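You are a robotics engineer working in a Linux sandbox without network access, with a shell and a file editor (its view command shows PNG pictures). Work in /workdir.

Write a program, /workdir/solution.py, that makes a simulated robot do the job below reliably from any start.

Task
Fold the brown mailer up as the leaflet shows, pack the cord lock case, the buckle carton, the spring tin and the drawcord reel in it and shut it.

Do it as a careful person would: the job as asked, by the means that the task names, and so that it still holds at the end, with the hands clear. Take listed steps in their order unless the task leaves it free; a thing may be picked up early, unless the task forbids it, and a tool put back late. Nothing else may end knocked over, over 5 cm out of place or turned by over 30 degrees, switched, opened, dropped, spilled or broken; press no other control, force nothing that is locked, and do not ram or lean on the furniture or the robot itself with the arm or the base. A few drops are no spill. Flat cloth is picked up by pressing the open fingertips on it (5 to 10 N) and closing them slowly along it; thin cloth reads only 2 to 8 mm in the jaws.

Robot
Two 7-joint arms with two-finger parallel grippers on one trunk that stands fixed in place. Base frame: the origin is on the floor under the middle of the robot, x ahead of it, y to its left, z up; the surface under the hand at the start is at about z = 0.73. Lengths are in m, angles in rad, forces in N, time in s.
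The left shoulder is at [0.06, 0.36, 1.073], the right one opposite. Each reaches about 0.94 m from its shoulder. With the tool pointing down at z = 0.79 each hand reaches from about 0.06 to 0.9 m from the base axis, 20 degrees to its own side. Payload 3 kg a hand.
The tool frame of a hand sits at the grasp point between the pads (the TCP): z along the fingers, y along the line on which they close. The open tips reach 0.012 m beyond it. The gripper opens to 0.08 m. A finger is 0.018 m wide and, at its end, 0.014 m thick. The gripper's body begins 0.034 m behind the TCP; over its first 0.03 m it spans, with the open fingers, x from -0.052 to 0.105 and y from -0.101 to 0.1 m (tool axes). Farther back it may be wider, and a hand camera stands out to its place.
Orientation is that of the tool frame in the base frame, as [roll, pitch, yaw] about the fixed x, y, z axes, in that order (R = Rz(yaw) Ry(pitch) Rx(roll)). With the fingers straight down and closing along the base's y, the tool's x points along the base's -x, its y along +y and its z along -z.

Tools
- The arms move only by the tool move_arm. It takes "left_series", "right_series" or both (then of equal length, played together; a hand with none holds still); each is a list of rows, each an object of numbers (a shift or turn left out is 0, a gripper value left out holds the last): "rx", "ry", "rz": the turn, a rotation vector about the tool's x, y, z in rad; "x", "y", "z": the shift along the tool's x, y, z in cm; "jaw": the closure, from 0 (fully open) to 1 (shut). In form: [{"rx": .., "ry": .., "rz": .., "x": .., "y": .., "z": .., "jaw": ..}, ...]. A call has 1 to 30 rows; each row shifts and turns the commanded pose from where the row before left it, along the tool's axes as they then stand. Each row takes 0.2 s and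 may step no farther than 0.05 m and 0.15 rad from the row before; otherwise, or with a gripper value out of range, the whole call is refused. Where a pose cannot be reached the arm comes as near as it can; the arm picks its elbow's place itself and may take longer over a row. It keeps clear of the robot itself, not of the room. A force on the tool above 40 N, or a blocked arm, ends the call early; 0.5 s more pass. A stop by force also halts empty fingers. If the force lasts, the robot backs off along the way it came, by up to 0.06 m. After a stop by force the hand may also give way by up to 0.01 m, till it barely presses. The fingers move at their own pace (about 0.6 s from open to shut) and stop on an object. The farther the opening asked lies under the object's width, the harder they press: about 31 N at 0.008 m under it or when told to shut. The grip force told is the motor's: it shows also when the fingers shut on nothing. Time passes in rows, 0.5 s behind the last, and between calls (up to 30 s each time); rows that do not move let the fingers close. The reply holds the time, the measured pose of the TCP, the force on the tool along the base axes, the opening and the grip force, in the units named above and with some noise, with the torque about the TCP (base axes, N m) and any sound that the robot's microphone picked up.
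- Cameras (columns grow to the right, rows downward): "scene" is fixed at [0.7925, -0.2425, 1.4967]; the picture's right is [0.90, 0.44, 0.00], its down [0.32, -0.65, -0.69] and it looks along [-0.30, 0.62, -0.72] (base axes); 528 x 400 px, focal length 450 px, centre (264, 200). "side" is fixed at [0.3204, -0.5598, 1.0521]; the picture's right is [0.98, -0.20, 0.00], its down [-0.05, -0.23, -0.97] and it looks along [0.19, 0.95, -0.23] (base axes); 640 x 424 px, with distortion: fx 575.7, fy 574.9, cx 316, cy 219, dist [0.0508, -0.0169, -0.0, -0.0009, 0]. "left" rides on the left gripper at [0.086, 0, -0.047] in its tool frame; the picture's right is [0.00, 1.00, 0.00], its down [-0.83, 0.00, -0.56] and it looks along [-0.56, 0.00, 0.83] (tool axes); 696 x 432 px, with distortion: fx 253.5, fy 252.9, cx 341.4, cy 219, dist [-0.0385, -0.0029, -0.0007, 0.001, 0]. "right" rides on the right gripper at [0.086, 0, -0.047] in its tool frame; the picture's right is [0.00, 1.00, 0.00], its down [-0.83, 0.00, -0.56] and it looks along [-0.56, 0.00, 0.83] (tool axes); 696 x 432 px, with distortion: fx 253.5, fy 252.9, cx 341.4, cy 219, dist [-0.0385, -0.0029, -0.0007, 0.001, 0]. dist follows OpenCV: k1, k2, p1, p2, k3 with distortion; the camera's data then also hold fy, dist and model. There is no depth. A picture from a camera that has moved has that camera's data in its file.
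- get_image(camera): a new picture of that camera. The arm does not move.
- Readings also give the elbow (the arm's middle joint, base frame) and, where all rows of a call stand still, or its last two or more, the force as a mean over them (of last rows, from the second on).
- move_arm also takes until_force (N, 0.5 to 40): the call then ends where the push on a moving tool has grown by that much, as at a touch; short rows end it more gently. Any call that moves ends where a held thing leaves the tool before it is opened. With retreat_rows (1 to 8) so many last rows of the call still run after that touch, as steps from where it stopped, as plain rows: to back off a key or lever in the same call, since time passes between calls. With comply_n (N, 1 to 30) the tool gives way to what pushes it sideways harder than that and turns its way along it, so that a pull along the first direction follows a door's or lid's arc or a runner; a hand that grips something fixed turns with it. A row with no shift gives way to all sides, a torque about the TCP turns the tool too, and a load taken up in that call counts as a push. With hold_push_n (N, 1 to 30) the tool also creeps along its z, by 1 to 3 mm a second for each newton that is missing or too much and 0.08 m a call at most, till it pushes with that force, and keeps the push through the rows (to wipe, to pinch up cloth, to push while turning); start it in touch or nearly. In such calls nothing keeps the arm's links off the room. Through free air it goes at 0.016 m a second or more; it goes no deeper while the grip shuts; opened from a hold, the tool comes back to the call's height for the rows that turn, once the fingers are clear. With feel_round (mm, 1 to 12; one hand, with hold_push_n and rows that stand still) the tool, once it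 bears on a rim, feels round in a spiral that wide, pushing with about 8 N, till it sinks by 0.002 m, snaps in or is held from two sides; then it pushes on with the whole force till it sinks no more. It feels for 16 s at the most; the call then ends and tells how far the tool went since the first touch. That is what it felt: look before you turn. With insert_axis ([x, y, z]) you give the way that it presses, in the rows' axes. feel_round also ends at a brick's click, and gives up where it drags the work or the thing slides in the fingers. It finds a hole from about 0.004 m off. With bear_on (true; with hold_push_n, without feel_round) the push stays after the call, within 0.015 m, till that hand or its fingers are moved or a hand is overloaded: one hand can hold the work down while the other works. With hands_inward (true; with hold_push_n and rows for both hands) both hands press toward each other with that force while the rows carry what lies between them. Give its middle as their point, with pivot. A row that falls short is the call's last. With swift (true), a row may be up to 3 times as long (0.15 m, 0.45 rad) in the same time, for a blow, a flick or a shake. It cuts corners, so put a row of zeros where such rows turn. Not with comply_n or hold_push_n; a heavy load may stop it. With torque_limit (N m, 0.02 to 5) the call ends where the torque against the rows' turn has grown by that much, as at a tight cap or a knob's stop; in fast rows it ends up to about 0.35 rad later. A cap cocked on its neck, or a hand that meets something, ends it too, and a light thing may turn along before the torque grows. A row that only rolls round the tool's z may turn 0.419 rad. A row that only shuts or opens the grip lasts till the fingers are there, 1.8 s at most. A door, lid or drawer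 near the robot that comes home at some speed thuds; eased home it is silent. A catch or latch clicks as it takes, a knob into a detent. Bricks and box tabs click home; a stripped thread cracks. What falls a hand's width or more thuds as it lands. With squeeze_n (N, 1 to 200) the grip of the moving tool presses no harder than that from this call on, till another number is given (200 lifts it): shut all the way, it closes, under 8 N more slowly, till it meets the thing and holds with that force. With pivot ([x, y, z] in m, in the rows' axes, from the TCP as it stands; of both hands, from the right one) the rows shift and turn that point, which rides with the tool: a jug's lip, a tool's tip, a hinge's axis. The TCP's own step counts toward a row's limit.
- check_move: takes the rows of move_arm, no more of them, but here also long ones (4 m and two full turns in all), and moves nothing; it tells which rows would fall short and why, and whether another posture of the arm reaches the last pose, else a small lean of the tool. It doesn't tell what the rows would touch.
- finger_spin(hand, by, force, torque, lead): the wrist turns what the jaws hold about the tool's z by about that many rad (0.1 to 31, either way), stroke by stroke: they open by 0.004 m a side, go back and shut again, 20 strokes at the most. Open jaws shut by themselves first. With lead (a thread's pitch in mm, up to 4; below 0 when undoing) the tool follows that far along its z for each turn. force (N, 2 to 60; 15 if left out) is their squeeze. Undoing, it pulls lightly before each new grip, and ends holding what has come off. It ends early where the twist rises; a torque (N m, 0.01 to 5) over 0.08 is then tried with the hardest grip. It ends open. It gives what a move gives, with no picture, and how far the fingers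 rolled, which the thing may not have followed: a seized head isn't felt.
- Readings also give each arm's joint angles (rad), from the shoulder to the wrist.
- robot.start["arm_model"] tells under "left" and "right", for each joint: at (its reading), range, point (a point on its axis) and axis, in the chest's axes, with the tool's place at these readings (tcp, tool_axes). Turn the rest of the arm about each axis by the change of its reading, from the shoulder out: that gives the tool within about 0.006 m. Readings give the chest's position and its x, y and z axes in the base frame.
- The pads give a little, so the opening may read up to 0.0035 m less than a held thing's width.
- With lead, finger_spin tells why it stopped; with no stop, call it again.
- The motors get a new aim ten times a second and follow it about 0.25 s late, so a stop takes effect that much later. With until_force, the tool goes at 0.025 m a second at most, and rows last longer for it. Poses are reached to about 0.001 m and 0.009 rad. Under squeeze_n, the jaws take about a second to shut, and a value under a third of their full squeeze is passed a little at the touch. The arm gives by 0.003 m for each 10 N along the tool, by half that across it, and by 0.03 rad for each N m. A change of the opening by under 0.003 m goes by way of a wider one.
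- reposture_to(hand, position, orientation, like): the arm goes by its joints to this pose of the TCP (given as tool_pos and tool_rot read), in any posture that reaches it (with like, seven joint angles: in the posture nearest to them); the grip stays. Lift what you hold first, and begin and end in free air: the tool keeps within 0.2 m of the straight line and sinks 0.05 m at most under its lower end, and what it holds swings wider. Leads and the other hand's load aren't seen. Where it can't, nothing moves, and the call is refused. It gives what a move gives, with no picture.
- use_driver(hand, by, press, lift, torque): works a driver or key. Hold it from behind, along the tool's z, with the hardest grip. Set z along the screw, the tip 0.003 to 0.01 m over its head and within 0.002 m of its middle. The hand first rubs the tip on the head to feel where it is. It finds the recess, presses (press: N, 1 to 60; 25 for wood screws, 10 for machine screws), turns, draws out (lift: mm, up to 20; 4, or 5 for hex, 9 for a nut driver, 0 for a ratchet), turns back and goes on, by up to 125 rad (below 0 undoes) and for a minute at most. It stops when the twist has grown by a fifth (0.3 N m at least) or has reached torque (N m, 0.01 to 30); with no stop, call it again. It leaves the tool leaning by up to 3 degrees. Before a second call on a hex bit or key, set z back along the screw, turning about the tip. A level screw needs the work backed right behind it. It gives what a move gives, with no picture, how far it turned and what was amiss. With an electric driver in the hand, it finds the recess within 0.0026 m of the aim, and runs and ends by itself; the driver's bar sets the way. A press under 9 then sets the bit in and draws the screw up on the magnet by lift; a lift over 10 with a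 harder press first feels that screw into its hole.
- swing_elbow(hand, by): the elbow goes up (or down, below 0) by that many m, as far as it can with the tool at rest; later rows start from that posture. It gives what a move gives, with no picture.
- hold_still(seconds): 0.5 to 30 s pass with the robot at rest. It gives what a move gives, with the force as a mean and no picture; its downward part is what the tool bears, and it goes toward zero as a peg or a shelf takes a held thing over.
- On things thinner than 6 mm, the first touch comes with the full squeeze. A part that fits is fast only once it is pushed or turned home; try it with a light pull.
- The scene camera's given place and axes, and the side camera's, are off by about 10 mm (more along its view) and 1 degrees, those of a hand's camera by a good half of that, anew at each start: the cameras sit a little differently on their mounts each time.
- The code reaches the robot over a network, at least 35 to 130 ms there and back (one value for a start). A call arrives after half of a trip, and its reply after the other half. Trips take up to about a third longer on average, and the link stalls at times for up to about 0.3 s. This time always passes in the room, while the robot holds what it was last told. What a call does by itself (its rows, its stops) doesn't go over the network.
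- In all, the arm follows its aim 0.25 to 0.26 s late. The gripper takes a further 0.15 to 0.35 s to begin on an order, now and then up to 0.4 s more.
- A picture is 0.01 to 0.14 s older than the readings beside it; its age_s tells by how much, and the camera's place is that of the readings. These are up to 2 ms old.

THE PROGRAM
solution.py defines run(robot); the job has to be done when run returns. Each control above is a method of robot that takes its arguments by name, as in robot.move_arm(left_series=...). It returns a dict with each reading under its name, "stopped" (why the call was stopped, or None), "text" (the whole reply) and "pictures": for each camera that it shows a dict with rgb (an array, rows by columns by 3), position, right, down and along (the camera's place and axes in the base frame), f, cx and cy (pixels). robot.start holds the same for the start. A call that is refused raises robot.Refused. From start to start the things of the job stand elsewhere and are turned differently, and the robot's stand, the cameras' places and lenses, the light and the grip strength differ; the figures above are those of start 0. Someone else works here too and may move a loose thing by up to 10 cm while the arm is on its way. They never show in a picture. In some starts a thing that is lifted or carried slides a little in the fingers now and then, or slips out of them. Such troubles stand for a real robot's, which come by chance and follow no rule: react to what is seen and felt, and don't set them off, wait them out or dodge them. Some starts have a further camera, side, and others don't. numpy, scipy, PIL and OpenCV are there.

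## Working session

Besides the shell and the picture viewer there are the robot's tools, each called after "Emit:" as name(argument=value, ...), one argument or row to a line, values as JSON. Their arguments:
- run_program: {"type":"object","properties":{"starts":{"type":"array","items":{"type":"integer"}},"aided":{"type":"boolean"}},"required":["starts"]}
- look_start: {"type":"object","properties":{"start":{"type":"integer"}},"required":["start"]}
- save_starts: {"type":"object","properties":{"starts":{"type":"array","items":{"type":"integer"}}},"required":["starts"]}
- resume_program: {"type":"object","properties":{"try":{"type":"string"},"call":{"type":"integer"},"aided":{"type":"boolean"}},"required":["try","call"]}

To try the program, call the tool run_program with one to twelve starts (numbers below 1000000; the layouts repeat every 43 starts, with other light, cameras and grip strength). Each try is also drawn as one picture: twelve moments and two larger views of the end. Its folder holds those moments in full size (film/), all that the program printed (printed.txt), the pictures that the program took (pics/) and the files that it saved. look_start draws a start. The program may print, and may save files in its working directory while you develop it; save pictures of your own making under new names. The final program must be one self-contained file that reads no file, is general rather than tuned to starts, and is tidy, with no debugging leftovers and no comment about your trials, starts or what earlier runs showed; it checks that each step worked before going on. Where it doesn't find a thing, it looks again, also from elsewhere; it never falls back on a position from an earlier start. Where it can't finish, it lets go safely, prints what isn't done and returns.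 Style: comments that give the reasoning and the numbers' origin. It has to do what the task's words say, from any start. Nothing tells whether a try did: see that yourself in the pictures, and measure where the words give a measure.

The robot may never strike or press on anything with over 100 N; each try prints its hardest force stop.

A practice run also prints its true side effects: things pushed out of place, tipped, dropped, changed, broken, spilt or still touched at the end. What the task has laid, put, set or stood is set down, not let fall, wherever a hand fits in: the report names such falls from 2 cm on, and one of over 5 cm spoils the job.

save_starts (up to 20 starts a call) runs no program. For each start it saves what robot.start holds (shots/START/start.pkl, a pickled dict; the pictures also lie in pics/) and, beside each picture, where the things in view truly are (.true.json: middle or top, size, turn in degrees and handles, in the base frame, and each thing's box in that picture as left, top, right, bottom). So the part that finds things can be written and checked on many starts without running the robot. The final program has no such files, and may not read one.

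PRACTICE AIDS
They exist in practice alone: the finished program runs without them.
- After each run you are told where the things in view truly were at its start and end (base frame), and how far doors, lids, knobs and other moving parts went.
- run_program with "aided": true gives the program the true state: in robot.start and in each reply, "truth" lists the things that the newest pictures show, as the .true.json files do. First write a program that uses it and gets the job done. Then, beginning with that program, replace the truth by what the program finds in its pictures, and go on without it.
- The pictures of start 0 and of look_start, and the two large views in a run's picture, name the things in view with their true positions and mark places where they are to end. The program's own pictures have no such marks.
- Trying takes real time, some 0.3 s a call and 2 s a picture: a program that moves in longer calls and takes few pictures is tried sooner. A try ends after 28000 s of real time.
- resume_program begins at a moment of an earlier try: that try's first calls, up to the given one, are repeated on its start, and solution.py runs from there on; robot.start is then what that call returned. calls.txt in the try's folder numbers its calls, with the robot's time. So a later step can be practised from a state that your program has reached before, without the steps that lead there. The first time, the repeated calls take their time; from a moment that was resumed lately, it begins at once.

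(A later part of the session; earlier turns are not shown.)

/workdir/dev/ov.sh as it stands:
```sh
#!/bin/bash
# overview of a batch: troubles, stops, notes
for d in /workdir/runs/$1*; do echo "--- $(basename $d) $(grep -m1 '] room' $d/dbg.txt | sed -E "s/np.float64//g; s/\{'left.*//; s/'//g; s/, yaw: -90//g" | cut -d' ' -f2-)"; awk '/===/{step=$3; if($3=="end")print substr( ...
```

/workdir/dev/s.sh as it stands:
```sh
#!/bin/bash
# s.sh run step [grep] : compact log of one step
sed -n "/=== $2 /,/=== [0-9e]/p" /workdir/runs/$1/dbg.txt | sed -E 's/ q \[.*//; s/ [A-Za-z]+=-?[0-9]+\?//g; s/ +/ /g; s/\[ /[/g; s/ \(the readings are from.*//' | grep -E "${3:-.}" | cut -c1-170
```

Emit:
run_program(
  starts=[5,6,7,9,11,12,13,27],
  aided=true,
)

```text
start 5: the program ran to its end; ended at 909 s after 472 calls; force stops 1, the hardest at 40 N; side effects: none; picture: runs/062_start5/film.png
truly, at the start (base frame, m): brown mailer middle [0.419, 0.108, 0.731], turned -68.0 degrees; cord lock case middle [0.624, 0.379, 0.741], turned -35.0 degrees; brown mailer inside top [0.423, 0.11, 0.733], turned -68.0 degrees; buckle carton middle [0.571, 0.492, 0.74], turned 54.0 degrees; spring tin middle [0.387, 0.368, 0.74], turned 53.0 degrees; drawcord reel middle [0.531, 0.365, 0.74], turned 25.0 degrees; brown mailer right back ear middle [0.54, 0.034, 0.731], turned to 0.0 degrees (shut 90.0, open 0.0); brown mailer right lid wing middle [0.614, 0.077, 0.731], turned to 0.0 degrees (shut 90.0, open 0.0); brown mailer right outer wall middle [0.466, -0.005, 0.731], turned to -0.0 degrees (shut 90.0, open 0.0); brown mailer right wall top middle [0.479, -0.035, 0.731], turned to 0.0 degrees (shut 90.0, open 0.0); brown mailer right inner wall middle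 [0.491, -0.064, 0.731], turned to 0.0 degrees (shut 90.0, open 0.0); brown mailer back wall middle [0.498, 0.141, 0.731], turned to -0.0 degrees (shut 90.0, open 0.0); brown mailer lid middle [0.574, 0.172, 0.731], turned to -0.0 degrees (shut 90.0, open 0.0); brown mailer tuck flap middle [0.647, 0.203, 0.731], turned to -0.0 degrees (shut 90.0, open 0.0); brown mailer right front ear middle [0.386, -0.029, 0.731], turned to -0.0 degrees (shut 90.0, open 0.0); liner ring middle [0.425, -0.165, 0.75], turned -90.0 degrees
truly, at the end (base frame, m): brown mailer middle [0.533, 0.129, 0.731], turned -81.0 degrees; cord lock case middle [0.559, 0.159, 0.744], turned -79.0 degrees; brown mailer inside top [0.537, 0.13, 0.733], turned -81.0 degrees; buckle carton middle [0.523, 0.081, 0.743], turned 108.0 degrees; spring tin middle [0.573, 0.093, 0.743], turned 85.0 degrees; drawcord reel middle [0.497, 0.152, 0.743], turned -31.0 degrees; brown mailer right lid wing middle [0.554, 0.051, 0.813], turned to 92.7 degrees (shut 90.0, open 0.0); brown mailer right wall top middle [0.547, 0.04, 0.79], turned to 82.1 degrees (shut 90.0, open 0.0); brown mailer tuck flap middle [0.494, 0.123, 0.864], turned to 48.3 degrees (shut 90.0, open 0.0); brown mailer right outer wall middle [0.548, 0.037, 0.761], turned to 89.5 degrees (shut 90.0, open 0.0); brown mailer right inner wall middle [0.547, 0.044, 0.762], turned to 97.1 degrees (shut 90.0, open 0.0); brown mailer lid middle [0.556, 0.133, 0.827], turned to 51.3 degrees (shut 90.0, open 0.0); brown mailer right back ear middle [0.581, 0.046, 0.762], turned to 89.4 degrees (shut 90.0, open 0.0); brown mailer right front ear middle [0.516, 0.035, 0.76], turned to 89.5 degrees (shut 90.0, open 0.0); brown mailer front wall middle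 [0.477, 0.12, 0.76], turned to 89.1 degrees (shut 90.0, open 0.0); brown mailer back wall middle [0.591, 0.139, 0.76], turned to 83.6 degrees (shut 90.0, open 0.0)
truly, parts that move: brown mailer right back ear turns from 90 (shut) to 0 (open) degrees: 0 at the start, 0 to 136.5 on the way, 89.4 at the end; brown mailer right lid wing turns from 90 (shut) to 0 (open) degrees: 0 at the start, -1 to 172 on the way, 92.7 at the end; brown mailer right outer wall turns from 90 (shut) to 0 (open) degrees: -0 at the start, -0.1 to 91.8 on the way, 89.5 at the end; brown mailer right wall top turns from 90 (shut) to 0 (open) degrees: 0 at the start, -0.5 to 95.2 on the way, 82.1 at the end; brown mailer right inner wall turns from 90 (shut) to 0 (open) degrees: 0 at the start, 0 to 107.4 on the way, 97.1 at the end; brown mailer back wall turns from 90 (shut) to 0 (open) degrees: -0 at the start, -0.1 to 91.3 on the way, 83.6 at the end; brown mailer lid turns from 90 (shut) to 0 (open) degrees: -0 at the start, -0 to 90.1 on the way, 51.3 at the end; brown mailer tuck flap turns from 90 (shut) to 0 (open) degrees: -0 at the start, -2.7 to 74.7 on the way, 48.3 at the end
[472] === end t=910 real 1710 rbe=89 rW=93 rO=90 rP=82 rI=97

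start 6: the program ran to its end; ended at 706 s after 372 calls; force stops 9, the hardest at 48 N; side effects: none; picture: runs/062_start6/film.png
truly, at the start (base frame, m): brown mailer middle [0.447, 0.231, 0.731], turned -178.0 degrees; cord lock case middle [0.598, 0.425, 0.741], turned -151.0 degrees; brown mailer inside top [0.447, 0.227, 0.733], turned -178.0 degrees; buckle carton middle [0.493, 0.552, 0.74], turned 103.0 degrees; spring tin middle [0.407, 0.43, 0.74], turned -126.0 degrees; drawcord reel middle [0.317, 0.469, 0.74], turned 81.0 degrees; brown mailer left lid wing middle [0.557, 0.067, 0.731], turned to 0.0 degrees (shut 90.0, open 0.0); brown mailer lid middle [0.454, 0.064, 0.731], turned to -0.0 degrees (shut 90.0, open 0.0); brown mailer back wall middle [0.451, 0.146, 0.731], turned to -0.0 degrees (shut 90.0, open 0.0); brown mailer left back ear middle [0.565, 0.153, 0.731], turned to 0.0 degrees (shut 90.0, open 0.0); brown mailer tuck flap middle [0.457, -0.015, 0.731], turned to -0.0 degrees (shut 90.0, open 0.0); brown mailer left outer wall middle [0.57, 0.236, 0.731], turned to -0.0 degrees (shut 90.0, open 0.0); brown mailer right lid wing middle [0.351, 0.059, 0.731], turned to 0.0 degrees (shut 90.0, open 0.0); brown mailer left wall top middle [0.602, 0.237, 0.731], turned to 0.0 degrees (shut 90.0, open 0.0); brown mailer right back ear middle [0.336, 0.143, 0.731], turned to 0.0 degrees (shut 90.0, open 0.0); brown mailer left inner wall middle [0.634, 0.239, 0.731], turned to 0.0 degrees (shut 90.0, open 0.0)
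truly, at the end (base frame, m): brown mailer middle [0.493, 0.13, 0.731], turned -90.0 degrees; cord lock case middle [0.598, 0.425, 0.741], turned -151.0 degrees; brown mailer inside top [0.497, 0.13, 0.733], turned -90.0 degrees; buckle carton middle [0.486, 0.525, 0.74], turned 6.0 degrees; spring tin middle [0.407, 0.43, 0.74], turned -126.0 degrees; drawcord reel middle [0.317, 0.469, 0.74], turned 81.0 degrees; brown mailer tuck flap middle [0.564, 0.13, 0.922], turned to 0.3 degrees (shut 90.0, open 0.0); brown mailer left lid wing middle [0.559, 0.233, 0.844], turned to -0.3 degrees (shut 90.0, open 0.0); brown mailer lid middle [0.559, 0.13, 0.843], turned to 2.6 degrees (shut 90.0, open 0.0); brown mailer right lid wing middle [0.559, 0.026, 0.844], turned to -1.2 degrees (shut 90.0, open 0.0); brown mailer right wall top middle [0.492, 0.04, 0.79], turned to 82.1 degrees (shut 90.0, open 0.0); brown mailer right front ear middle [0.461, 0.04, 0.759], turned to 89.5 degrees (shut 90.0, open 0.0); brown mailer left back ear middle [0.529, 0.227, 0.762], turned to 73.5 degrees (shut 90.0, open 0.0); brown mailer left front ear middle [0.462, 0.224, 0.759], turned to 80.2 degrees (shut 90.0, open 0.0); brown mailer right inner wall middle [0.492, 0.043, 0.762], turned to 97.1 degrees (shut 90.0, open 0.0); brown mailer right outer wall middle [0.492, 0.036, 0.761], turned to 89.5 degrees (shut 90.0, open 0.0)
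truly, parts that move: brown mailer left lid wing turns from 90 (shut) to 0 (open) degrees: 0 at the start, -2.3 to 0.9 on the way, -0.3 at the end; brown mailer lid turns from 90 (shut) to 0 (open) degrees: -0 at the start, -0 to 10.2 on the way, 2.6 at the end; brown mailer back wall turns from 90 (shut) to 0 (open) degrees: -0 at the start, -0.1 to 83.3 on the way, 83.3 at the end; brown mailer left back ear turns from 90 (shut) to 0 (open) degrees: 0 at the start, 0 to 145.9 on the way, 73.5 at the end; brown mailer tuck flap turns from 90 (shut) to 0 (open) degrees: -0 at the start, -0 to 2.1 on the way, 0.3 at the end; brown mailer left outer wall turns from 90 (shut) to 0 (open) degrees: -0 at the start, -0 to 87.2 on the way, 5 at the end; brown mailer right lid wing turns from 90 (shut) to 0 (open) degrees: 0 at the start, -1.8 to 0.9 on the way, -1.2 at the end; brown mailer left wall top turns from 90 (shut) to 0 (open) degrees: 0 at the start, 0 to 71.4 on the way, 29.3 at the end
[372] === end t=706 real 1607 L=3 B=83? lbe=74 lO=5? lP=29?

start 7: the program ran to its end; ended at 912 s after 495 calls; force stops 0; side effects: none; picture: runs/062_start7/film.png
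truly, at the start (base frame, m): brown mailer middle [0.448, 0.136, 0.731], turned -129.0 degrees; cord lock case middle [0.523, 0.563, 0.741], turned -129.0 degrees; brown mailer inside top [0.451, 0.134, 0.733], turned -129.0 degrees; buckle carton middle [0.379, 0.383, 0.74], turned -155.0 degrees; spring tin middle [0.374, 0.572, 0.74], turned -115.0 degrees; drawcord reel middle [0.479, 0.475, 0.74], turned -149.0 degrees; brown mailer left front ear middle [0.454, 0.277, 0.731], turned to -0.0 degrees (shut 90.0, open 0.0); brown mailer right outer wall middle [0.371, 0.041, 0.731], turned to -0.0 degrees (shut 90.0, open 0.0); brown mailer right back ear middle [0.441, -0.005, 0.731], turned to 0.0 degrees (shut 90.0, open 0.0); brown mailer right wall top middle [0.351, 0.015, 0.731], turned to 0.0 degrees (shut 90.0, open 0.0); brown mailer right inner wall middle [0.331, -0.01, 0.731], turned to 0.0 degrees (shut 90.0, open 0.0); brown mailer right front ear middle [0.311, 0.099, 0.731], turned to -0.0 degrees (shut 90.0, open 0.0); brown mailer back wall middle [0.514, 0.083, 0.731], turned to -0.0 degrees (shut 90.0, open 0.0); brown mailer left inner wall middle [0.564, 0.282, 0.731], turned to 0.0 degrees (shut 90.0, open 0.0); brown mailer left wall top middle [0.544, 0.257, 0.731], turned to 0.0 degrees (shut 90.0, open 0.0); brown mailer right lid wing middle [0.515, -0.05, 0.731], turned to 0.0 degrees (shut 90.0, open 0.0)
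truly, at the end (base frame, m): brown mailer middle [0.487, 0.148, 0.731], turned -89.0 degrees; cord lock case middle [0.513, 0.169, 0.744], turned 90.0 degrees; brown mailer inside top [0.491, 0.148, 0.733], turned -89.0 degrees; buckle carton middle [0.466, 0.106, 0.743], turned -90.0 degrees; spring tin middle [0.514, 0.104, 0.743], turned 163.0 degrees; drawcord reel middle [0.461, 0.178, 0.743], turned -148.0 degrees; brown mailer left wall top middle [0.486, 0.238, 0.789], turned to 94.9 degrees (shut 90.0, open 0.0); brown mailer right wall top middle [0.487, 0.057, 0.79], turned to 82.0 degrees (shut 90.0, open 0.0); brown mailer left lid wing middle [0.486, 0.228, 0.767], turned to 93.5 degrees (shut 90.0, open 0.0); brown mailer left outer wall middle [0.486, 0.241, 0.761], turned to 89.6 degrees (shut 90.0, open 0.0); brown mailer left inner wall middle [0.486, 0.235, 0.76], turned to 85.4 degrees (shut 90.0, open 0.0); brown mailer left front ear middle [0.454, 0.237, 0.76], turned to 89.5 degrees (shut 90.0, open 0.0); brown mailer left back ear middle [0.516, 0.238, 0.759], turned to 89.5 degrees (shut 90.0, open 0.0); brown mailer right lid wing middle [0.488, 0.067, 0.767], turned to 94.6 degrees (shut 90.0, open 0.0); brown mailer right outer wall middle [0.488, 0.054, 0.761], turned to 89.6 degrees (shut 90.0, open 0.0); brown mailer right inner wall middle [0.487, 0.061, 0.762], turned to 97.2 degrees (shut 90.0, open 0.0)
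truly, parts that move: brown mailer left front ear turns from 90 (shut) to 0 (open) degrees: -0 at the start, -0 to 90 on the way, 89.5 at the end; brown mailer right outer wall turns from 90 (shut) to 0 (open) degrees: -0 at the start, -0 to 91.1 on the way, 89.6 at the end; brown mailer right back ear turns from 90 (shut) to 0 (open) degrees: 0 at the start, 0 to 145.4 on the way, 89.5 at the end; brown mailer right wall top turns from 90 (shut) to 0 (open) degrees: 0 at the start, -0.4 to 97.8 on the way, 82 at the end; brown mailer right inner wall turns from 90 (shut) to 0 (open) degrees: 0 at the start, 0 to 110.5 on the way, 97.2 at the end; brown mailer right front ear turns from 90 (shut) to 0 (open) degrees: -0 at the start, -0.6 to 92.6 on the way, 89.5 at the end; brown mailer back wall turns from 90 (shut) to 0 (open) degrees: -0 at the start, -0 to 91.3 on the way, 90.5 at the end; brown mailer left inner wall turns from 90 (shut) to 0 (open) degrees: 0 at the start, 0 to 110.8 on the way, 85.4 at the end
[495] === end t=912 real 1784 lfe=90 rO=90 rbe=90? rP=82 rI=

start 9: the program ran to its end; ended at 877 s after 431 calls; force stops 0; side effects: none; picture: runs/062_start9/film.png
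truly, at the start (base frame, m): brown mailer middle [0.499, 0.141, 0.731], turned -46.0 degrees; cord lock case middle [0.692, 0.453, 0.741], turned -21.0 degrees; brown mailer inside top [0.502, 0.144, 0.733], turned -46.0 degrees; buckle carton middle [0.58, 0.527, 0.74], turned -153.0 degrees; spring tin middle [0.529, 0.442, 0.74], turned -81.0 degrees; drawcord reel middle [0.45, 0.439, 0.74], turned -85.0 degrees; brown mailer front wall middle [0.439, 0.082, 0.731], turned to 0.0 degrees (shut 90.0, open 0.0); brown mailer right front ear middle [0.52, 0.001, 0.731], turned to -0.0 degrees (shut 90.0, open 0.0); brown mailer right outer wall middle [0.585, 0.054, 0.731], turned to -0.0 degrees (shut 90.0, open 0.0); brown mailer right wall top middle [0.608, 0.03, 0.731], turned to 0.0 degrees (shut 90.0, open 0.0); brown mailer back wall middle [0.56, 0.2, 0.731], turned to -0.0 degrees (shut 90.0, open 0.0); brown mailer left front ear middle [0.36, 0.164, 0.731], turned to -0.0 degrees (shut 90.0, open 0.0); brown mailer left outer wall middle [0.413, 0.229, 0.731], turned to -0.0 degrees (shut 90.0, open 0.0); brown mailer right back ear middle [0.639, 0.118, 0.731], turned to 0.0 degrees (shut 90.0, open 0.0); brown mailer right inner wall middle [0.63, 0.008, 0.731], turned to 0.0 degrees (shut 90.0, open 0.0); brown mailer left wall top middle [0.391, 0.252, 0.731], turned to 0.0 degrees (shut 90.0, open 0.0)
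truly, at the end (base frame, m): brown mailer middle [0.515, 0.086, 0.731], turned -75.0 degrees; cord lock case middle [0.533, 0.113, 0.744], turned 106.0 degrees; brown mailer inside top [0.518, 0.087, 0.733], turned -75.0 degrees; buckle carton middle [0.498, 0.041, 0.743], turned -77.0 degrees; spring tin middle [0.55, 0.05, 0.743], turned -6.0 degrees; drawcord reel middle [0.48, 0.11, 0.743], turned -70.0 degrees; brown mailer right lid wing middle [0.541, 0.009, 0.808], turned to 94.2 degrees (shut 90.0, open 0.0); brown mailer right wall top middle [0.539, -0.001, 0.789], turned to 91.1 degrees (shut 90.0, open 0.0); brown mailer tuck flap middle [0.469, 0.073, 0.86], turned to 35.4 degrees (shut 90.0, open 0.0); brown mailer right outer wall middle [0.539, -0.005, 0.761], turned to 89.5 degrees (shut 90.0, open 0.0); brown mailer right inner wall middle [0.538, 0.002, 0.761], turned to 88.2 degrees (shut 90.0, open 0.0); brown mailer right back ear middle [0.571, 0.008, 0.761], turned to 89.4 degrees (shut 90.0, open 0.0); brown mailer lid middle [0.534, 0.091, 0.824], turned to 55.8 degrees (shut 90.0, open 0.0); brown mailer right front ear middle [0.509, -0.009, 0.759], turned to 89.5 degrees (shut 90.0, open 0.0); brown mailer back wall middle [0.571, 0.101, 0.761], turned to 84.4 degrees (shut 90.0, open 0.0); brown mailer front wall middle [0.462, 0.071, 0.76], turned to 91.2 degrees (shut 90.0, open 0.0)
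truly, parts that move: brown mailer front wall turns from 90 (shut) to 0 (open) degrees: 0 at the start, 0 to 124.2 on the way, 91.2 at the end; brown mailer right front ear turns from 90 (shut) to 0 (open) degrees: -0 at the start, -0 to 94.5 on the way, 89.5 at the end; brown mailer right outer wall turns from 90 (shut) to 0 (open) degrees: -0 at the start, -0 to 92 on the way, 89.5 at the end; brown mailer right wall top turns from 90 (shut) to 0 (open) degrees: 0 at the start, -0.4 to 98.5 on the way, 91.1 at the end; brown mailer back wall turns from 90 (shut) to 0 (open) degrees: -0 at the start, -0.1 to 91.3 on the way, 84.4 at the end; brown mailer left front ear turns from 90 (shut) to 0 (open) degrees: -0 at the start, -0.2 to 90 on the way, 89.5 at the end; brown mailer left outer wall turns from 90 (shut) to 0 (open) degrees: -0 at the start, -0 to 90.4 on the way, 89.5 at the end; brown mailer right back ear turns from 90 (shut) to 0 (open) degrees: 0 at the start, 0 to 144.5 on the way, 89.4 at the end
[431] === end t=877 real 1689 F=91 rfe=90 rO=90 rP=91 B=84 l

start 11: the program ran to its end; ended at 908 s after 464 calls; force stops 2, the hardest at 40 N; side effects: none; picture: runs/062_start11/film.png
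truly, at the start (base frame, m): brown mailer middle [0.592, 0.103, 0.731], turned 160.0 degrees; cord lock case middle [0.595, 0.345, 0.741], turned 85.0 degrees; brown mailer inside top [0.591, 0.099, 0.733], turned 160.0 degrees; buckle carton middle [0.473, 0.387, 0.74], turned 83.0 degrees; spring tin middle [0.76, 0.377, 0.74], turned 35.0 degrees; drawcord reel middle [0.438, 0.282, 0.74], turned 97.0 degrees; brown mailer left back ear middle [0.671, -0.015, 0.731], turned to 0.0 degrees (shut 90.0, open 0.0); brown mailer back wall middle [0.563, 0.024, 0.731], turned to -0.0 degrees (shut 90.0, open 0.0); brown mailer left lid wing middle [0.631, -0.091, 0.731], turned to 0.0 degrees (shut 90.0, open 0.0); brown mailer lid middle [0.534, -0.054, 0.731], turned to -0.0 degrees (shut 90.0, open 0.0); brown mailer left outer wall middle [0.707, 0.061, 0.731], turned to -0.0 degrees (shut 90.0, open 0.0); brown mailer left wall top middle [0.737, 0.05, 0.731], turned to 0.0 degrees (shut 90.0, open 0.0); brown mailer left inner wall middle [0.767, 0.039, 0.731], turned to 0.0 degrees (shut 90.0, open 0.0); brown mailer tuck flap middle [0.507, -0.129, 0.731], turned to -0.0 degrees (shut 90.0, open 0.0); brown mailer left front ear middle [0.728, 0.142, 0.731], turned to -0.0 degrees (shut 90.0, open 0.0); brown mailer right back ear middle [0.456, 0.064, 0.731], turned to 0.0 degrees (shut 90.0, open 0.0)
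truly, at the end (base frame, m): brown mailer middle [0.536, 0.012, 0.731], turned -78.0 degrees; cord lock case middle [0.554, 0.044, 0.744], turned 105.0 degrees; brown mailer inside top [0.539, 0.013, 0.733], turned -78.0 degrees; buckle carton middle [0.523, -0.03, 0.743], turned 106.0 degrees; spring tin middle [0.572, -0.02, 0.743], turned 153.0 degrees; drawcord reel middle [0.498, 0.039, 0.743], turned 145.0 degrees; brown mailer right lid wing middle [0.56, -0.065, 0.813], turned to 94.8 degrees (shut 90.0, open 0.0); brown mailer right wall top middle [0.555, -0.076, 0.79], turned to 90.3 degrees (shut 90.0, open 0.0); brown mailer tuck flap middle [0.496, 0.003, 0.863], turned to 49.1 degrees (shut 90.0, open 0.0); brown mailer right outer wall middle [0.556, -0.079, 0.761], turned to 89.5 degrees (shut 90.0, open 0.0); brown mailer right inner wall middle [0.554, -0.072, 0.761], turned to 89.0 degrees (shut 90.0, open 0.0); brown mailer lid middle [0.558, 0.017, 0.827], turned to 50.9 degrees (shut 90.0, open 0.0); brown mailer right back ear middle [0.588, -0.069, 0.761], turned to 89.4 degrees (shut 90.0, open 0.0); brown mailer right front ear middle [0.524, -0.083, 0.76], turned to 89.5 degrees (shut 90.0, open 0.0); liner ring middle [0.536, -0.26, 0.75], turned -71.0 degrees; brown mailer front wall middle [0.481, 0.0, 0.76], turned to 88.9 degrees (shut 90.0, open 0.0)
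truly, parts that move: brown mailer left back ear turns from 90 (shut) to 0 (open) degrees: 0 at the start, 0 to 143 on the way, 89.4 at the end; brown mailer back wall turns from 90 (shut) to 0 (open) degrees: -0 at the start, -0 to 91.3 on the way, 84.2 at the end; brown mailer left lid wing turns from 90 (shut) to 0 (open) degrees: 0 at the start, -1.6 to 172 on the way, 94.4 at the end; brown mailer lid turns from 90 (shut) to 0 (open) degrees: -0 at the start, -1.1 to 89.4 on the way, 50.9 at the end; brown mailer left outer wall turns from 90 (shut) to 0 (open) degrees: -0 at the start, -0 to 90.4 on the way, 89.5 at the end; brown mailer left wall top turns from 90 (shut) to 0 (open) degrees: 0 at the start, 0 to 89.4 on the way, 86 at the end; brown mailer left inner wall turns from 90 (shut) to 0 (open) degrees: 0 at the start, 0 to 109.5 on the way, 93.3 at the end; brown mailer tuck flap turns from 90 (shut) to 0 (open) degrees: -0 at the start, -3.3 to 74.9 on the way, 49.1 at the end
[464] === end t=908 real 1754 lbe=89? B=84? lW=94? L=51 lO=9

start 12: the program ran to its end; ended at 830 s after 413 calls; force stops 0; side effects: none; picture: runs/062_start12/film.png
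truly, at the start (base frame, m): brown mailer middle [0.372, 0.156, 0.731], turned -92.0 degrees; cord lock case middle [0.706, 0.538, 0.741], turned 34.0 degrees; brown mailer inside top [0.376, 0.155, 0.733], turned -92.0 degrees; buckle carton middle [0.383, 0.535, 0.74], turned 55.0 degrees; spring tin middle [0.481, 0.478, 0.74], turned 66.0 degrees; drawcord reel middle [0.623, 0.358, 0.74], turned -30.0 degrees; brown mailer right back ear middle [0.451, 0.038, 0.731], turned to 0.0 degrees (shut 90.0, open 0.0); brown mailer right lid wing middle [0.536, 0.045, 0.731], turned to 0.0 degrees (shut 90.0, open 0.0); brown mailer back wall middle [0.457, 0.152, 0.731], turned to -0.0 degrees (shut 90.0, open 0.0); brown mailer left inner wall middle [0.38, 0.342, 0.731], turned to 0.0 degrees (shut 90.0, open 0.0); brown mailer lid middle [0.54, 0.149, 0.731], turned to -0.0 degrees (shut 90.0, open 0.0); brown mailer right outer wall middle [0.367, 0.033, 0.731], turned to -0.0 degrees (shut 90.0, open 0.0); brown mailer right wall top middle [0.366, 0.001, 0.731], turned to 0.0 degrees (shut 90.0, open 0.0); brown mailer left wall top middle [0.379, 0.31, 0.731], turned to 0.0 degrees (shut 90.0, open 0.0); brown mailer right inner wall middle [0.365, -0.031, 0.731], turned to 0.0 degrees (shut 90.0, open 0.0); brown mailer tuck flap middle [0.619, 0.145, 0.731], turned to -0.0 degrees (shut 90.0, open 0.0)
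truly, at the end (base frame, m): brown mailer middle [0.544, 0.126, 0.731], turned -74.0 degrees; cord lock case middle [0.563, 0.15, 0.744], turned 106.0 degrees; brown mailer inside top [0.548, 0.128, 0.733], turned -74.0 degrees; buckle carton middle [0.534, 0.08, 0.743], turned 109.0 degrees; spring tin middle [0.585, 0.09, 0.743], turned 122.0 degrees; drawcord reel middle [0.508, 0.149, 0.743], turned 80.0 degrees; brown mailer right lid wing middle [0.574, 0.051, 0.814], turned to 93.5 degrees (shut 90.0, open 0.0); brown mailer right wall top middle [0.569, 0.04, 0.79], turned to 82.2 degrees (shut 90.0, open 0.0); brown mailer tuck flap middle [0.506, 0.115, 0.865], turned to 48.1 degrees (shut 90.0, open 0.0); brown mailer right outer wall middle [0.57, 0.037, 0.761], turned to 89.6 degrees (shut 90.0, open 0.0); brown mailer right inner wall middle [0.568, 0.043, 0.762], turned to 97.0 degrees (shut 90.0, open 0.0); brown mailer lid middle [0.567, 0.133, 0.828], turned to 50.2 degrees (shut 90.0, open 0.0); brown mailer right back ear middle [0.602, 0.049, 0.762], turned to 89.4 degrees (shut 90.0, open 0.0); brown mailer right front ear middle [0.54, 0.031, 0.759], turned to 89.5 degrees (shut 90.0, open 0.0); brown mailer back wall middle [0.6, 0.143, 0.761], turned to 84.0 degrees (shut 90.0, open 0.0); brown mailer front wall middle [0.491, 0.111, 0.76], turned to 91.3 degrees (shut 90.0, open 0.0)
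truly, parts that move: brown mailer right back ear turns from 90 (shut) to 0 (open) degrees: 0 at the start, 0 to 141.7 on the way, 89.4 at the end; brown mailer right lid wing turns from 90 (shut) to 0 (open) degrees: 0 at the start, -0.8 to 172 on the way, 93.5 at the end; brown mailer back wall turns from 90 (shut) to 0 (open) degrees: -0 at the start, -0 to 91.3 on the way, 84 at the end; brown mailer left inner wall turns from 90 (shut) to 0 (open) degrees: 0 at the start, 0 to 111 on the way, 92.1 at the end; brown mailer lid turns from 90 (shut) to 0 (open) degrees: -0 at the start, -0 to 90.2 on the way, 50.2 at the end; brown mailer right outer wall turns from 90 (shut) to 0 (open) degrees: -0 at the start, -0 to 93.6 on the way, 89.6 at the end; brown mailer right wall top turns from 90 (shut) to 0 (open) degrees: 0 at the start, -0.5 to 92.6 on the way, 82.2 at the end; brown mailer left wall top turns from 90 (shut) to 0 (open) degrees: 0 at the start, 0 to 89.8 on the way, 87.2 at the end
[413] === end t=830 real 1649 rbe=89 rW=94 B=84 lI=92? L=50

start 13: the program ran to its end; ended at 774 s after 386 calls; force stops 11, the hardest at 45 N; side effects: none; picture: runs/062_start13/film.png
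truly, at the start (base frame, m): brown mailer middle [0.483, 0.067, 0.731], turned -59.0 degrees; cord lock case middle [0.648, 0.37, 0.741], turned 87.0 degrees; brown mailer inside top [0.486, 0.069, 0.733], turned -59.0 degrees; buckle carton middle [0.767, 0.368, 0.74], turned -1.0 degrees; spring tin middle [0.507, 0.355, 0.74], turned -108.0 degrees; drawcord reel middle [0.461, 0.42, 0.74], turned -178.0 degrees; brown mailer right outer wall middle [0.545, -0.039, 0.731], turned to -0.0 degrees (shut 90.0, open 0.0); brown mailer right wall top middle [0.562, -0.067, 0.731], turned to 0.0 degrees (shut 90.0, open 0.0); brown mailer right inner wall middle [0.578, -0.094, 0.731], turned to 0.0 degrees (shut 90.0, open 0.0); brown mailer right back ear middle [0.613, 0.011, 0.731], turned to 0.0 degrees (shut 90.0, open 0.0); brown mailer right front ear middle [0.47, -0.074, 0.731], turned to -0.0 degrees (shut 90.0, open 0.0); brown mailer back wall middle [0.555, 0.11, 0.731], turned to -0.0 degrees (shut 90.0, open 0.0); brown mailer front wall middle [0.41, 0.023, 0.731], turned to 0.0 degrees (shut 90.0, open 0.0); brown mailer right lid wing middle [0.68, 0.064, 0.731], turned to 0.0 degrees (shut 90.0, open 0.0); liner ring middle [0.525, -0.265, 0.75], turned -90.0 degrees; brown mailer lid middle [0.626, 0.152, 0.731], turned to -0.0 degrees (shut 90.0, open 0.0)
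truly, at the end (base frame, m): brown mailer middle [0.48, 0.017, 0.731], turned -97.0 degrees; cord lock case middle [0.648, 0.37, 0.741], turned 87.0 degrees; brown mailer inside top [0.484, 0.017, 0.733], turned -97.0 degrees; buckle carton middle [0.767, 0.368, 0.74], turned -1.0 degrees; spring tin middle [0.507, 0.355, 0.74], turned -108.0 degrees; drawcord reel middle [0.461, 0.42, 0.74], turned -178.0 degrees; brown mailer tuck flap middle [0.553, 0.008, 0.922], turned to 0.5 degrees (shut 90.0, open 0.0); brown mailer left lid wing middle [0.56, 0.111, 0.844], turned to -0.4 degrees (shut 90.0, open 0.0); brown mailer lid middle [0.547, 0.009, 0.843], turned to 1.7 degrees (shut 90.0, open 0.0); brown mailer left inner wall middle [0.502, 0.188, 0.777], turned to -0.3 degrees (shut 90.0, open 0.0); brown mailer left front ear middle [0.461, 0.115, 0.759], turned to 80.4 degrees (shut 90.0, open 0.0); brown mailer left back ear middle [0.528, 0.109, 0.762], turned to 74.1 degrees (shut 90.0, open 0.0); brown mailer left wall top middle [0.5, 0.167, 0.753], turned to 29.6 degrees (shut 90.0, open 0.0); brown mailer right lid wing middle [0.533, -0.094, 0.844], turned to 0.3 degrees (shut 90.0, open 0.0); brown mailer front wall middle [0.425, 0.024, 0.76], turned to 89.9 degrees (shut 90.0, open 0.0); brown mailer left outer wall middle [0.496, 0.137, 0.741], turned to 18.9 degrees (shut 90.0, open 0.0)
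truly, parts that move: brown mailer right outer wall turns from 90 (shut) to 0 (open) degrees: -0 at the start, -0 to 93.1 on the way, 89.5 at the end; brown mailer right wall top turns from 90 (shut) to 0 (open) degrees: 0 at the start, -0.5 to 97.6 on the way, 82.6 at the end; brown mailer right inner wall turns from 90 (shut) to 0 (open) degrees: 0 at the start, 0 to 111 on the way, 96.7 at the end; brown mailer right back ear turns from 90 (shut) to 0 (open) degrees: 0 at the start, 0 to 148.4 on the way, 89.4 at the end; brown mailer right front ear turns from 90 (shut) to 0 (open) degrees: -0 at the start, -0 to 96.5 on the way, 89.5 at the end; brown mailer back wall turns from 90 (shut) to 0 (open) degrees: -0 at the start, -0.1 to 83.3 on the way, 83.3 at the end; brown mailer front wall turns from 90 (shut) to 0 (open) degrees: 0 at the start, 0 to 124.7 on the way, 89.9 at the end; brown mailer right lid wing turns from 90 (shut) to 0 (open) degrees: 0 at the start, -0.8 to 0.5 on the way, 0.3 at the end
[386] === end t=774 real 1670 rO=90? rP=83? rI=97? rbe=89? r

start 27: the program ran to its end; ended at 742 s after 373 calls; force stops 8, the hardest at 50 N; side effects: none; picture: runs/062_start27/film.png
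truly, at the start (base frame, m): brown mailer middle [0.461, 0.128, 0.731], turned -147.0 degrees; cord lock case middle [0.576, 0.405, 0.741], turned 103.0 degrees; brown mailer inside top [0.463, 0.125, 0.733], turned -147.0 degrees; buckle carton middle [0.705, 0.43, 0.74], turned -157.0 degrees; spring tin middle [0.438, 0.526, 0.74], turned 109.0 degrees; drawcord reel middle [0.464, 0.341, 0.74], turned 166.0 degrees; brown mailer left lid wing middle [0.639, 0.042, 0.731], turned to 0.0 degrees (shut 90.0, open 0.0); brown mailer lid middle [0.551, -0.013, 0.731], turned to -0.0 degrees (shut 90.0, open 0.0); brown mailer tuck flap middle [0.594, -0.079, 0.731], turned to -0.0 degrees (shut 90.0, open 0.0); brown mailer left back ear middle [0.602, 0.12, 0.731], turned to 0.0 degrees (shut 90.0, open 0.0); mailer leaflet middle [0.788, 0.134, 0.863], turned -80.0 degrees; brown mailer back wall middle [0.507, 0.057, 0.731], turned to -0.0 degrees (shut 90.0, open 0.0); brown mailer right lid wing middle [0.465, -0.069, 0.731], turned to 0.0 degrees (shut 90.0, open 0.0); brown mailer left outer wall middle [0.564, 0.194, 0.731], turned to -0.0 degrees (shut 90.0, open 0.0); brown mailer left wall top middle [0.592, 0.212, 0.731], turned to 0.0 degrees (shut 90.0, open 0.0); brown mailer right back ear middle [0.41, -0.003, 0.731], turned to 0.0 degrees (shut 90.0, open 0.0)
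truly, at the end (base frame, m): brown mailer middle [0.455, 0.076, 0.731], turned -97.0 degrees; cord lock case middle [0.576, 0.405, 0.741], turned 103.0 degrees; brown mailer inside top [0.459, 0.076, 0.733], turned -97.0 degrees; buckle carton middle [0.379, 0.412, 0.74], turned 170.0 degrees; spring tin middle [0.438, 0.526, 0.74], turned 109.0 degrees; drawcord reel middle [0.469, 0.373, 0.74], turned 151.0 degrees; brown mailer tuck flap middle [0.523, 0.068, 0.922], turned to 0.5 degrees (shut 90.0, open 0.0); brown mailer left lid wing middle [0.532, 0.171, 0.844], turned to -0.4 degrees (shut 90.0, open 0.0); brown mailer lid middle [0.519, 0.069, 0.843], turned to 3.4 degrees (shut 90.0, open 0.0); brown mailer left inner wall middle [0.475, 0.248, 0.774], turned to -0.3 degrees (shut 90.0, open 0.0); brown mailer left front ear middle [0.435, 0.173, 0.759], turned to 80.4 degrees (shut 90.0, open 0.0); brown mailer left back ear middle [0.501, 0.168, 0.762], turned to 73.0 degrees (shut 90.0, open 0.0); brown mailer left wall top middle [0.473, 0.226, 0.751], turned to 29.6 degrees (shut 90.0, open 0.0); brown mailer right lid wing middle [0.507, -0.034, 0.844], turned to -1.2 degrees (shut 90.0, open 0.0); brown mailer front wall middle [0.4, 0.083, 0.76], turned to 90.1 degrees (shut 90.0, open 0.0); brown mailer left outer wall middle [0.469, 0.197, 0.74], turned to 17.3 degrees (shut 90.0, open 0.0)
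truly, parts that move: brown mailer left lid wing turns from 90 (shut) to 0 (open) degrees: 0 at the start, -1 to 1.3 on the way, -0.4 at the end; brown mailer lid turns from 90 (shut) to 0 (open) degrees: -0 at the start, -0 to 11.1 on the way, 3.4 at the end; brown mailer tuck flap turns from 90 (shut) to 0 (open) degrees: -0 at the start, -0 to 2.1 on the way, 0.5 at the end; brown mailer left back ear turns from 90 (shut) to 0 (open) degrees: 0 at the start, 0 to 144.8 on the way, 73 at the end; brown mailer back wall turns from 90 (shut) to 0 (open) degrees: -0 at the start, -0 to 83.5 on the way, 83.5 at the end; brown mailer right lid wing turns from 90 (shut) to 0 (open) degrees: 0 at the start, -1.5 to 1.5 on the way, -1.2 at the end; brown mailer left outer wall turns from 90 (shut) to 0 (open) degrees: -0 at the start, -0 to 86.3 on the way, 17.3 at the end; brown mailer left wall top turns from 90 (shut) to 0 (open) degrees: 0 at the start, 0 to 72.3 on the way, 29.6 at the end
[373] === end t=742 real 1664 L=3 lbe=73 B=84? lO=17 lP=30 r
```

```bash
cd /workdir; dev/ov.sh 062 | cut -c1-130 | awk '{k=$0; gsub(/[0-9]+/,"",k); if(k==p){c++} else {if(c)print "      (+" c " alike)"; c=0; print}; p=k}' | sed -E 's/STOP stopped in //; s/a force of//' | head -90
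```

```text
--- 062_start11 room 354.0 552.0 850.0 {x: 420, y: 32.0} {x: 490, y: 32.0} 
  3: [68] row 4 (right hand): the force on the tool passed its limit at 40 N 
      (+1 alike)
  8: [257] row 1 (left hand): the held thing left the tool
      (+1 alike)
  12: packing the drawcord reel: stopped in row 21 (left hand): the held thing left the tool
  16: shutting the lid: the lid has not stayed shut
  16: shutting the lid: the left arm cannot reach
      (+2 alike)
  16: Not done: shutting the lid
[464] === end t=908 real 1754 lbe=89? B=84? lW=94? L=51 lO=90? lP=86? lI=93? T=49 lfe=90? rbe=89 rO=90 rP=90 rfe=90 rI=89 F=89 rW=
--- 062_start12 room 256.0 652.0 728.0 {x: (387.0), y: 132.0} {x: 490, y: 132.0} 
  7: [193] row 2 (right hand): the held thing left the tool
  8: [224] row 1 (left hand): the held thing left the tool
  12: [279] NOTE ['the left forearm leant on something, up to 4 N']
  14: bending the left wing: the left wing stands at 80 degrees
  16: shutting the lid: the lid has not stayed shut
  16: [387] NOTE ['the right wrist leant on something, up to 17 N']
      (+2 alike)
  16: shutting the lid: the left arm cannot reach
  16: [390] NOTE ['the right wrist leant on something, up to 30 N']
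  16: shutting the lid: the left arm cannot reach
      (+1 alike)
  16: Not done: shutting the lid
[413] === end t=830 real 1649 rbe=89 rW=94 B=84 lI=92? L=50 rO=90 rP=82 lP=87? rI=97 T=48 lbe=89? lO=90? lfe=90? lW=95? F=91 rfe=9
--- 062_start13 room 356.0 552.0 854.0 {x: 420, y: 32.0} {x: 491.0, y: 32.0} 
  2: [28] row 27 (right hand): the force on the tool passed its limit at 40 N 
  2: raising the front wall: stopped in row 27 (right hand): the force on the tool passed its limit at 40 N 
  2: [51] row 30 (left hand): the force on the tool passed its limit at 40 N 
  2: raising the front wall: stopped in row 30 (left hand): the force on the tool passed its limit at 40 N 
  6: [188] row 21 (right hand): the force on the tool passed its limit at 40 N 
  7: [235] row 1 (right hand): the held thing left the tool
  8: rolling in the left wall: the left outer wall stands at 17 degrees
  8: [306] row 5 (left hand): the force on the tool passed its limit at 42 N 
      (+2 alike)
  8: rolling in the left wall: stopped in row 8 (left hand): the force on the tool passed its limit at 45 N 
  8: [330] row 5 (left hand): the force on the tool passed its limit at 44 N 
      (+2 alike)
  8: rolling in the left wall: stopped in row 8 (left hand): the force on the tool passed its limit at 44 N 
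  8: [353] row 4 (left hand): the force on the tool passed its limit at 43 N 
      (+1 alike)
  8: rolling in the left wall: the left outer wall stands at 23 degrees
  8: Not done: rolling in the left wall
[386] === end t=774 real 1670 rO=90? rP=83? rI=97? rbe=89? rfe=90? B=83? F=90 lbe=74 lO=19 lP=30 lfe=80 M(1,-2,1) y0 t0
--- 062_start27 room 254.0 602.0 688.0 {x: (353.0), y: 82.0} {x: (488.0), y: 82.0} 
  7: [221] row 1 (left hand): the force on the tool passed its limit at 40 N 
  8: rolling in the left wall: the left outer wall stands at 25 degrees
  8: [292] row 3 (left hand): the force on the tool passed its limit at 48 N 
      (+2 alike)
  8: rolling in the left wall: stopped in row 7 (left hand): the force on the tool passed its limit at 42 N 
  8: [317] row 7 (left hand): the force on the tool passed its limit at 44 N 
      (+2 alike)
  8: rolling in the left wall: stopped in row 8 (left hand): the force on the tool passed its limit at 45 N 
  8: [342] row 2 (left hand): the force on the tool passed its limit at 44 N 
  8: rolling in the left wall: the left outer wall stands at 15 degrees
  8: Not done: rolling in the left wall
[373] === end t=742 real 1664 L=3 lbe=73 B=84? lO=17 lP=30 rbe=89? F=90 lfe=80 rO=90? rfe=90? rP=85? rI=95? M(1,-0,1) y-0 t0
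--- 062_start5 room 254.0 650.0 724.0 {x: (387.0), y: 130.0} {x: 490, y: 130.0} 
  2: [53] row 15 (left hand): the force on the tool passed its limit at 40 N 
  2: raising the front wall: the front stands at 21 degrees
  16: shutting the lid: the lid has not stayed shut
  16: [450] NOTE ['the right wrist leant on something, up to 18 N']
  16: [450] row 4 (right hand): the arm was blocked (hand on something outside)
  16: shutting the lid: stopped in row 4 (right hand): the arm was blocked (hand on something outside)
  16: [451] NOTE ['the right wrist leant on something, up to 11 N']
  16: [460] NOTE ['the right wrist leant on something, up to 51 N', 'hardest press of base, trunk or arm so far: 50 N']
  16: [460] row 4 (right hand): the arm was blocked (hand on something outside)
  16: shutting the lid: stopped in row 4 (right hand): the arm was blocked (hand on something outside)
  16: [461] NOTE ['the right wrist leant on something, up to 13 N', 'hardest press of base, trunk or arm so far: 50 N']
  16: [462] NOTE ['hardest press of base, trunk or arm so far: 50 N']
      (+4 alike)
  16: [470] NOTE ['the right wrist leant on something, up to 18 N', 'hardest press of base, trunk or arm so far: 50 N']
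  16: [470] row 4 (right hand): the arm was blocked (hand on something outside)
  16: shutting the lid: stopped in row 4 (right hand): the arm was blocked (hand on something outside)
  16: [471] NOTE ['the right wrist leant on something, up to 9 N', 'hardest press of base, trunk or arm so far: 50 N']
  16: [472] NOTE ['hardest press of base, trunk or arm so far: 50 N']
  16: Not done: shutting the lid
[472] === end t=910 real 1710 rbe=89 rW=93 rO=90 rP=82 rI=97 B=84 L=51 T=48 rfe=90 lbe=89? lO=90? lW=92? lP=85? lI=94? F=89 lfe=90
--- 062_start6 room 256.0 650.0 738.0 {x: (403.0), y: 130.0} {x: 490, y: 130.0} 
  4: [94] row 2 (right hand): the force on the tool passed its limit at 40 N 
  7: [209] row 1 (right hand): the held thing left the tool
  8: rolling in the left wall: the left outer wall stands at 19 degrees
  8: [280] row 3 (left hand): the force on the tool passed its limit at 45 N 
      (+2 alike)
  8: rolling in the left wall: stopped in row 7 (left hand): the force on the tool passed its limit at 45 N 
  8: [305] row 3 (left hand): the force on the tool passed its limit at 48 N 
      (+1 alike)
  8: rolling in the left wall: the left outer wall stands at 20 degrees
  8: [364] row 3 (left hand): the force on the tool passed its limit at 43 N 
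      (+2 alike)
```

```bash
cd /workdir; for r in 5 7 12; do echo $r; dev/s.sh 062_start$r 16 | sed -E 's/ (l|r)(O|P|I|fe|be|W)=[0-9]+//g; s/ t0//' | grep -E "press|shut_lid|pic" | grep -v pic | sed -n 4,17p | cut -d' ' -f4- ; done
```

```text
5
[-25 -27 170] e [-0.1 -0.9 1. ] F [-0.6 -0.9 -0.2] w 32.3 | B=91 L=27 T=60 F=89 M(1,1,1) y0
[-25 -38 155] e [-0.1 -0.8 2.5] F [2.6 -4.2 5. ] w 35.2 | B=91 L=35 T=60 F=89 M(1,1,1) y0
[-25 -40 140] e [-0.2 -4.3 6.2] F [6.1 -11. 12.5] w 41.1 | B=84 L=50 T=59 F=89 M(1,1,2) y0
[-25 -34 125] e [-0.7 -1.6 1.9] F [0.3 -3.3 2.8] w 51.6 | B=84 L=64 T=48 F=89 M(5,25,1) y12
[-25 -27 112] e [-0.7 -0.5 0.5] F [0.1 -1.8 1.3] w 58.1 | B=84 L=68 T=50 F=89 M(5,25,1) y12
[-25 -19 104] e [0.7 -0.1 -0.6] F [-0.5 0.1 1.1] w 73.0 | B=84 L=69 T=61 F=89 M(5,25,1) y12
[-25 -13 97] e [-0.7 -2.5 0.1] F [0.8 -3.8 2.7] w 59.1 | B=85 L=72 T=71 F=89 M(5,24,1) y12
[-25 -15 92] e [-0.7 -1.2 0.2] F [0.2 -2.3 1.6] w 58.9 | B=85 L=74 T=74 F=89 M(5,24,1) y12
[-25 -17 87] e [-0.3 -0.4 -0.2] F [-0.1 -2.7 0.8] w 60.5 | B=85 L=78 T=75 F=89 M(5,24,1) y12
[-25 -19 83] e [-0.1 -0.5 -1. ] F [0.5 -2.3 1. ] w 63.4 | B=85 L=80 T=71 F=89 M(5,24,1) y12
[-25 -21 76] e [-0.3 0.7 1.7] F [1.7 -1.7 6.6] w 70.3 | B=85 L=90 T=38 F=89 M(5,24,1) y12
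[-25 -35 92] e [-1.7 0.4 1.7] F [-0.6 -0.9 1.5] w 0.1 | B=84 L=76 T=52 F=89 M(6,52,1) y10
[-25 -35 72] e [-0.9 0.5 0.1] F [0. -0.6 0.1] w 0.1 | L=86 T=52 F=89 M(6,53,1) y10
[-25 -35 251] e [-0.5 1.4 -1.1] F [0.5 0. -0.6] w 0.1 | B=84 L=51 T=48 F=89 M(6,54,1) y9
7
[-25 -27 170] e [0.3 -0. 0.9] F [0.2 -1.1 0.1] w 32.2 | B=91 F=89 L=26 T=61 M(1,-1,1) y-0
[-25 -38 155] e [-0. -1.5 2. ] F [1.7 -4.5 6. ] w 35.5 | B=91 F=89 L=36 T=58 M(1,-1,1) y-0
[-25 -40 140] e [-1.2 -4.2 5.4] F [3.7 -11.2 13. ] w 41.1 | B=84 F=89 L=52 T=57 M(1,-1,1) y-0
[-25 -34 125] e [-0.7 -1. 0.6] F [-1.3 -0.5 1.7] w 52.5 | B=84 F=89 L=58 T=61 M(1,1,1) y1
[-25 -27 112] e [-0.2 -1. 0.6] F [-0.6 -3.1 0.9] w 57.7 | F=89 L=60 T=77 M(1,1,1) y1
[-25 -19 104] e [0.5 -0.2 0.7] F [0.4 -1.4 2.1] w 59.3 | B=84 F=89 L=61 T=94 M(1,1,1) y1
[-25 -13 97] e [0.2 0.9 1. ] F [1. 0.8 2.8] w 50.1 | B=86 F=89 L=62 T=116 M(1,1,1) y1
[-25 -15 92] e [-0.3 -0.4 1.2] F [-0.5 -0. 1.5] w 60.3 | B=88 F=89 L=60 T=112 M(1,1,1) y1
[-25 -17 87] e [0.4 1.2 2. ] F [-0.2 0.8 3.4] w 60.5 | B=89 F=89 L=61 T=114 M(1,1,1) y1
[-25 -19 83] e [-0.2 0.8 1.7] F [0.3 0.5 2. ] w 63.1 | B=90 F=89 L=64 T=112 M(1,1,1) y1
[-26 -18 91] e [0. 0. 0.] F [7.7 -2.4 27.3] w 72.1 | B=90 F=88 L=63 T=96 M(1,1,1) y1
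[-25 -27 170] e [-1.5 0.3 0.6] F [0.2 0. 0.3] w 31.6 | B=90 F=88 L=39 T=63 M(0,-1,1) y-0
[-25 -38 155] e [0.1 -0.6 0.1] F [0.1 -0.6 0. ] w 35.7 | B=90 F=88 L=39 T=63 M(0,-1,1) y-0
[-25 -40 140] e [0.2 -0.1 0.1] F [0.2 0.4 0.6] w 43.6 | B=89 F=88 L=48 T=63 M(0,-1,1) y-0
12
[-25 -27 170] e [0.9 0.2 -0.4] F [-0.4 -0.7 0.9] w 32.1 | B=91 L=26 T=63 F=89 M(2,-1,1) y0
[-25 -38 155] e [0.6 -1.7 2. ] F [2.6 -3.2 5.8] w 35.4 | B=91 L=36 T=59 F=89 M(2,-1,1) y0
[-25 -40 140] e [-0.3 -3.8 6.6] F [6.8 -12.3 13.9] w 42.1 | B=84 L=50 T=57 F=89 M(2,-1,1) y0
[-25 -34 125] e [-0. 0.4 0.2] F [0.6 -0.6 1.7] w 52.1 | L=62 T=48 F=89 M(-1,13,1) y6
[-25 -27 112] e [-0.9 -0.7 0.7] F [-0.5 -1.9 2.4] w 57.3 | L=65 T=61 F=89 M(-1,13,1) y6
[-25 -19 104] e [0. 0.2 -0.2] F [-0.3 -0.7 1.9] w 58.9 | B=85 L=66 T=78 F=89 M(-1,13,1) y6
[-25 -13 97] e [-0.8 -1.5 0. ] F [0.7 -2.8 2.4] w 58.7 | B=85 L=69 T=87 F=89 M(-1,13,1) y6
[-25 -15 92] e [-0.5 -1.7 0.5] F [-1.5 -2.9 3.3] w 58.7 | B=85 L=72 T=86 F=89 M(-1,13,1) y6
[-25 -17 87] e [-0.2 -0.8 -0.4] F [0.4 -1.7 2.5] w 75.8 | B=84 L=76 T=76 F=90 M(-1,14,1) y6
[-25 -19 83] e [-0.2 -1.7 0.2] F [-0.1 -2.1 0.6] w 62.9 | B=84 L=79 T=80 F=91 M(-1,14,1) y6
[-25 -21 76] e [0.5 0.2 1.3] F [-0.2 0.1 3.8] w 71.2 | B=85 L=90 T=43 F=91 M(-1,14,1) y6
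[-25 -35 92] e [-0.7 -0.2 0.4] F [-0.9 -0.5 0.8] w 0.3 | B=84 L=78 T=50 F=91 M(-1,56,1) y18
[-25 -35 72] e [0.1 0.1 1. ] F [0.7 0.3 0.6] w 0.3 | B=84 L=86 T=52 F=91 M(-1,58,1) y17
[-25 -35 251] e [0.2 -2.4 0.9] F [-0.3 0.2 -0.6] w 0.3 | B=84 L=51 T=48 F=91 M(-1,58,1) y17
```

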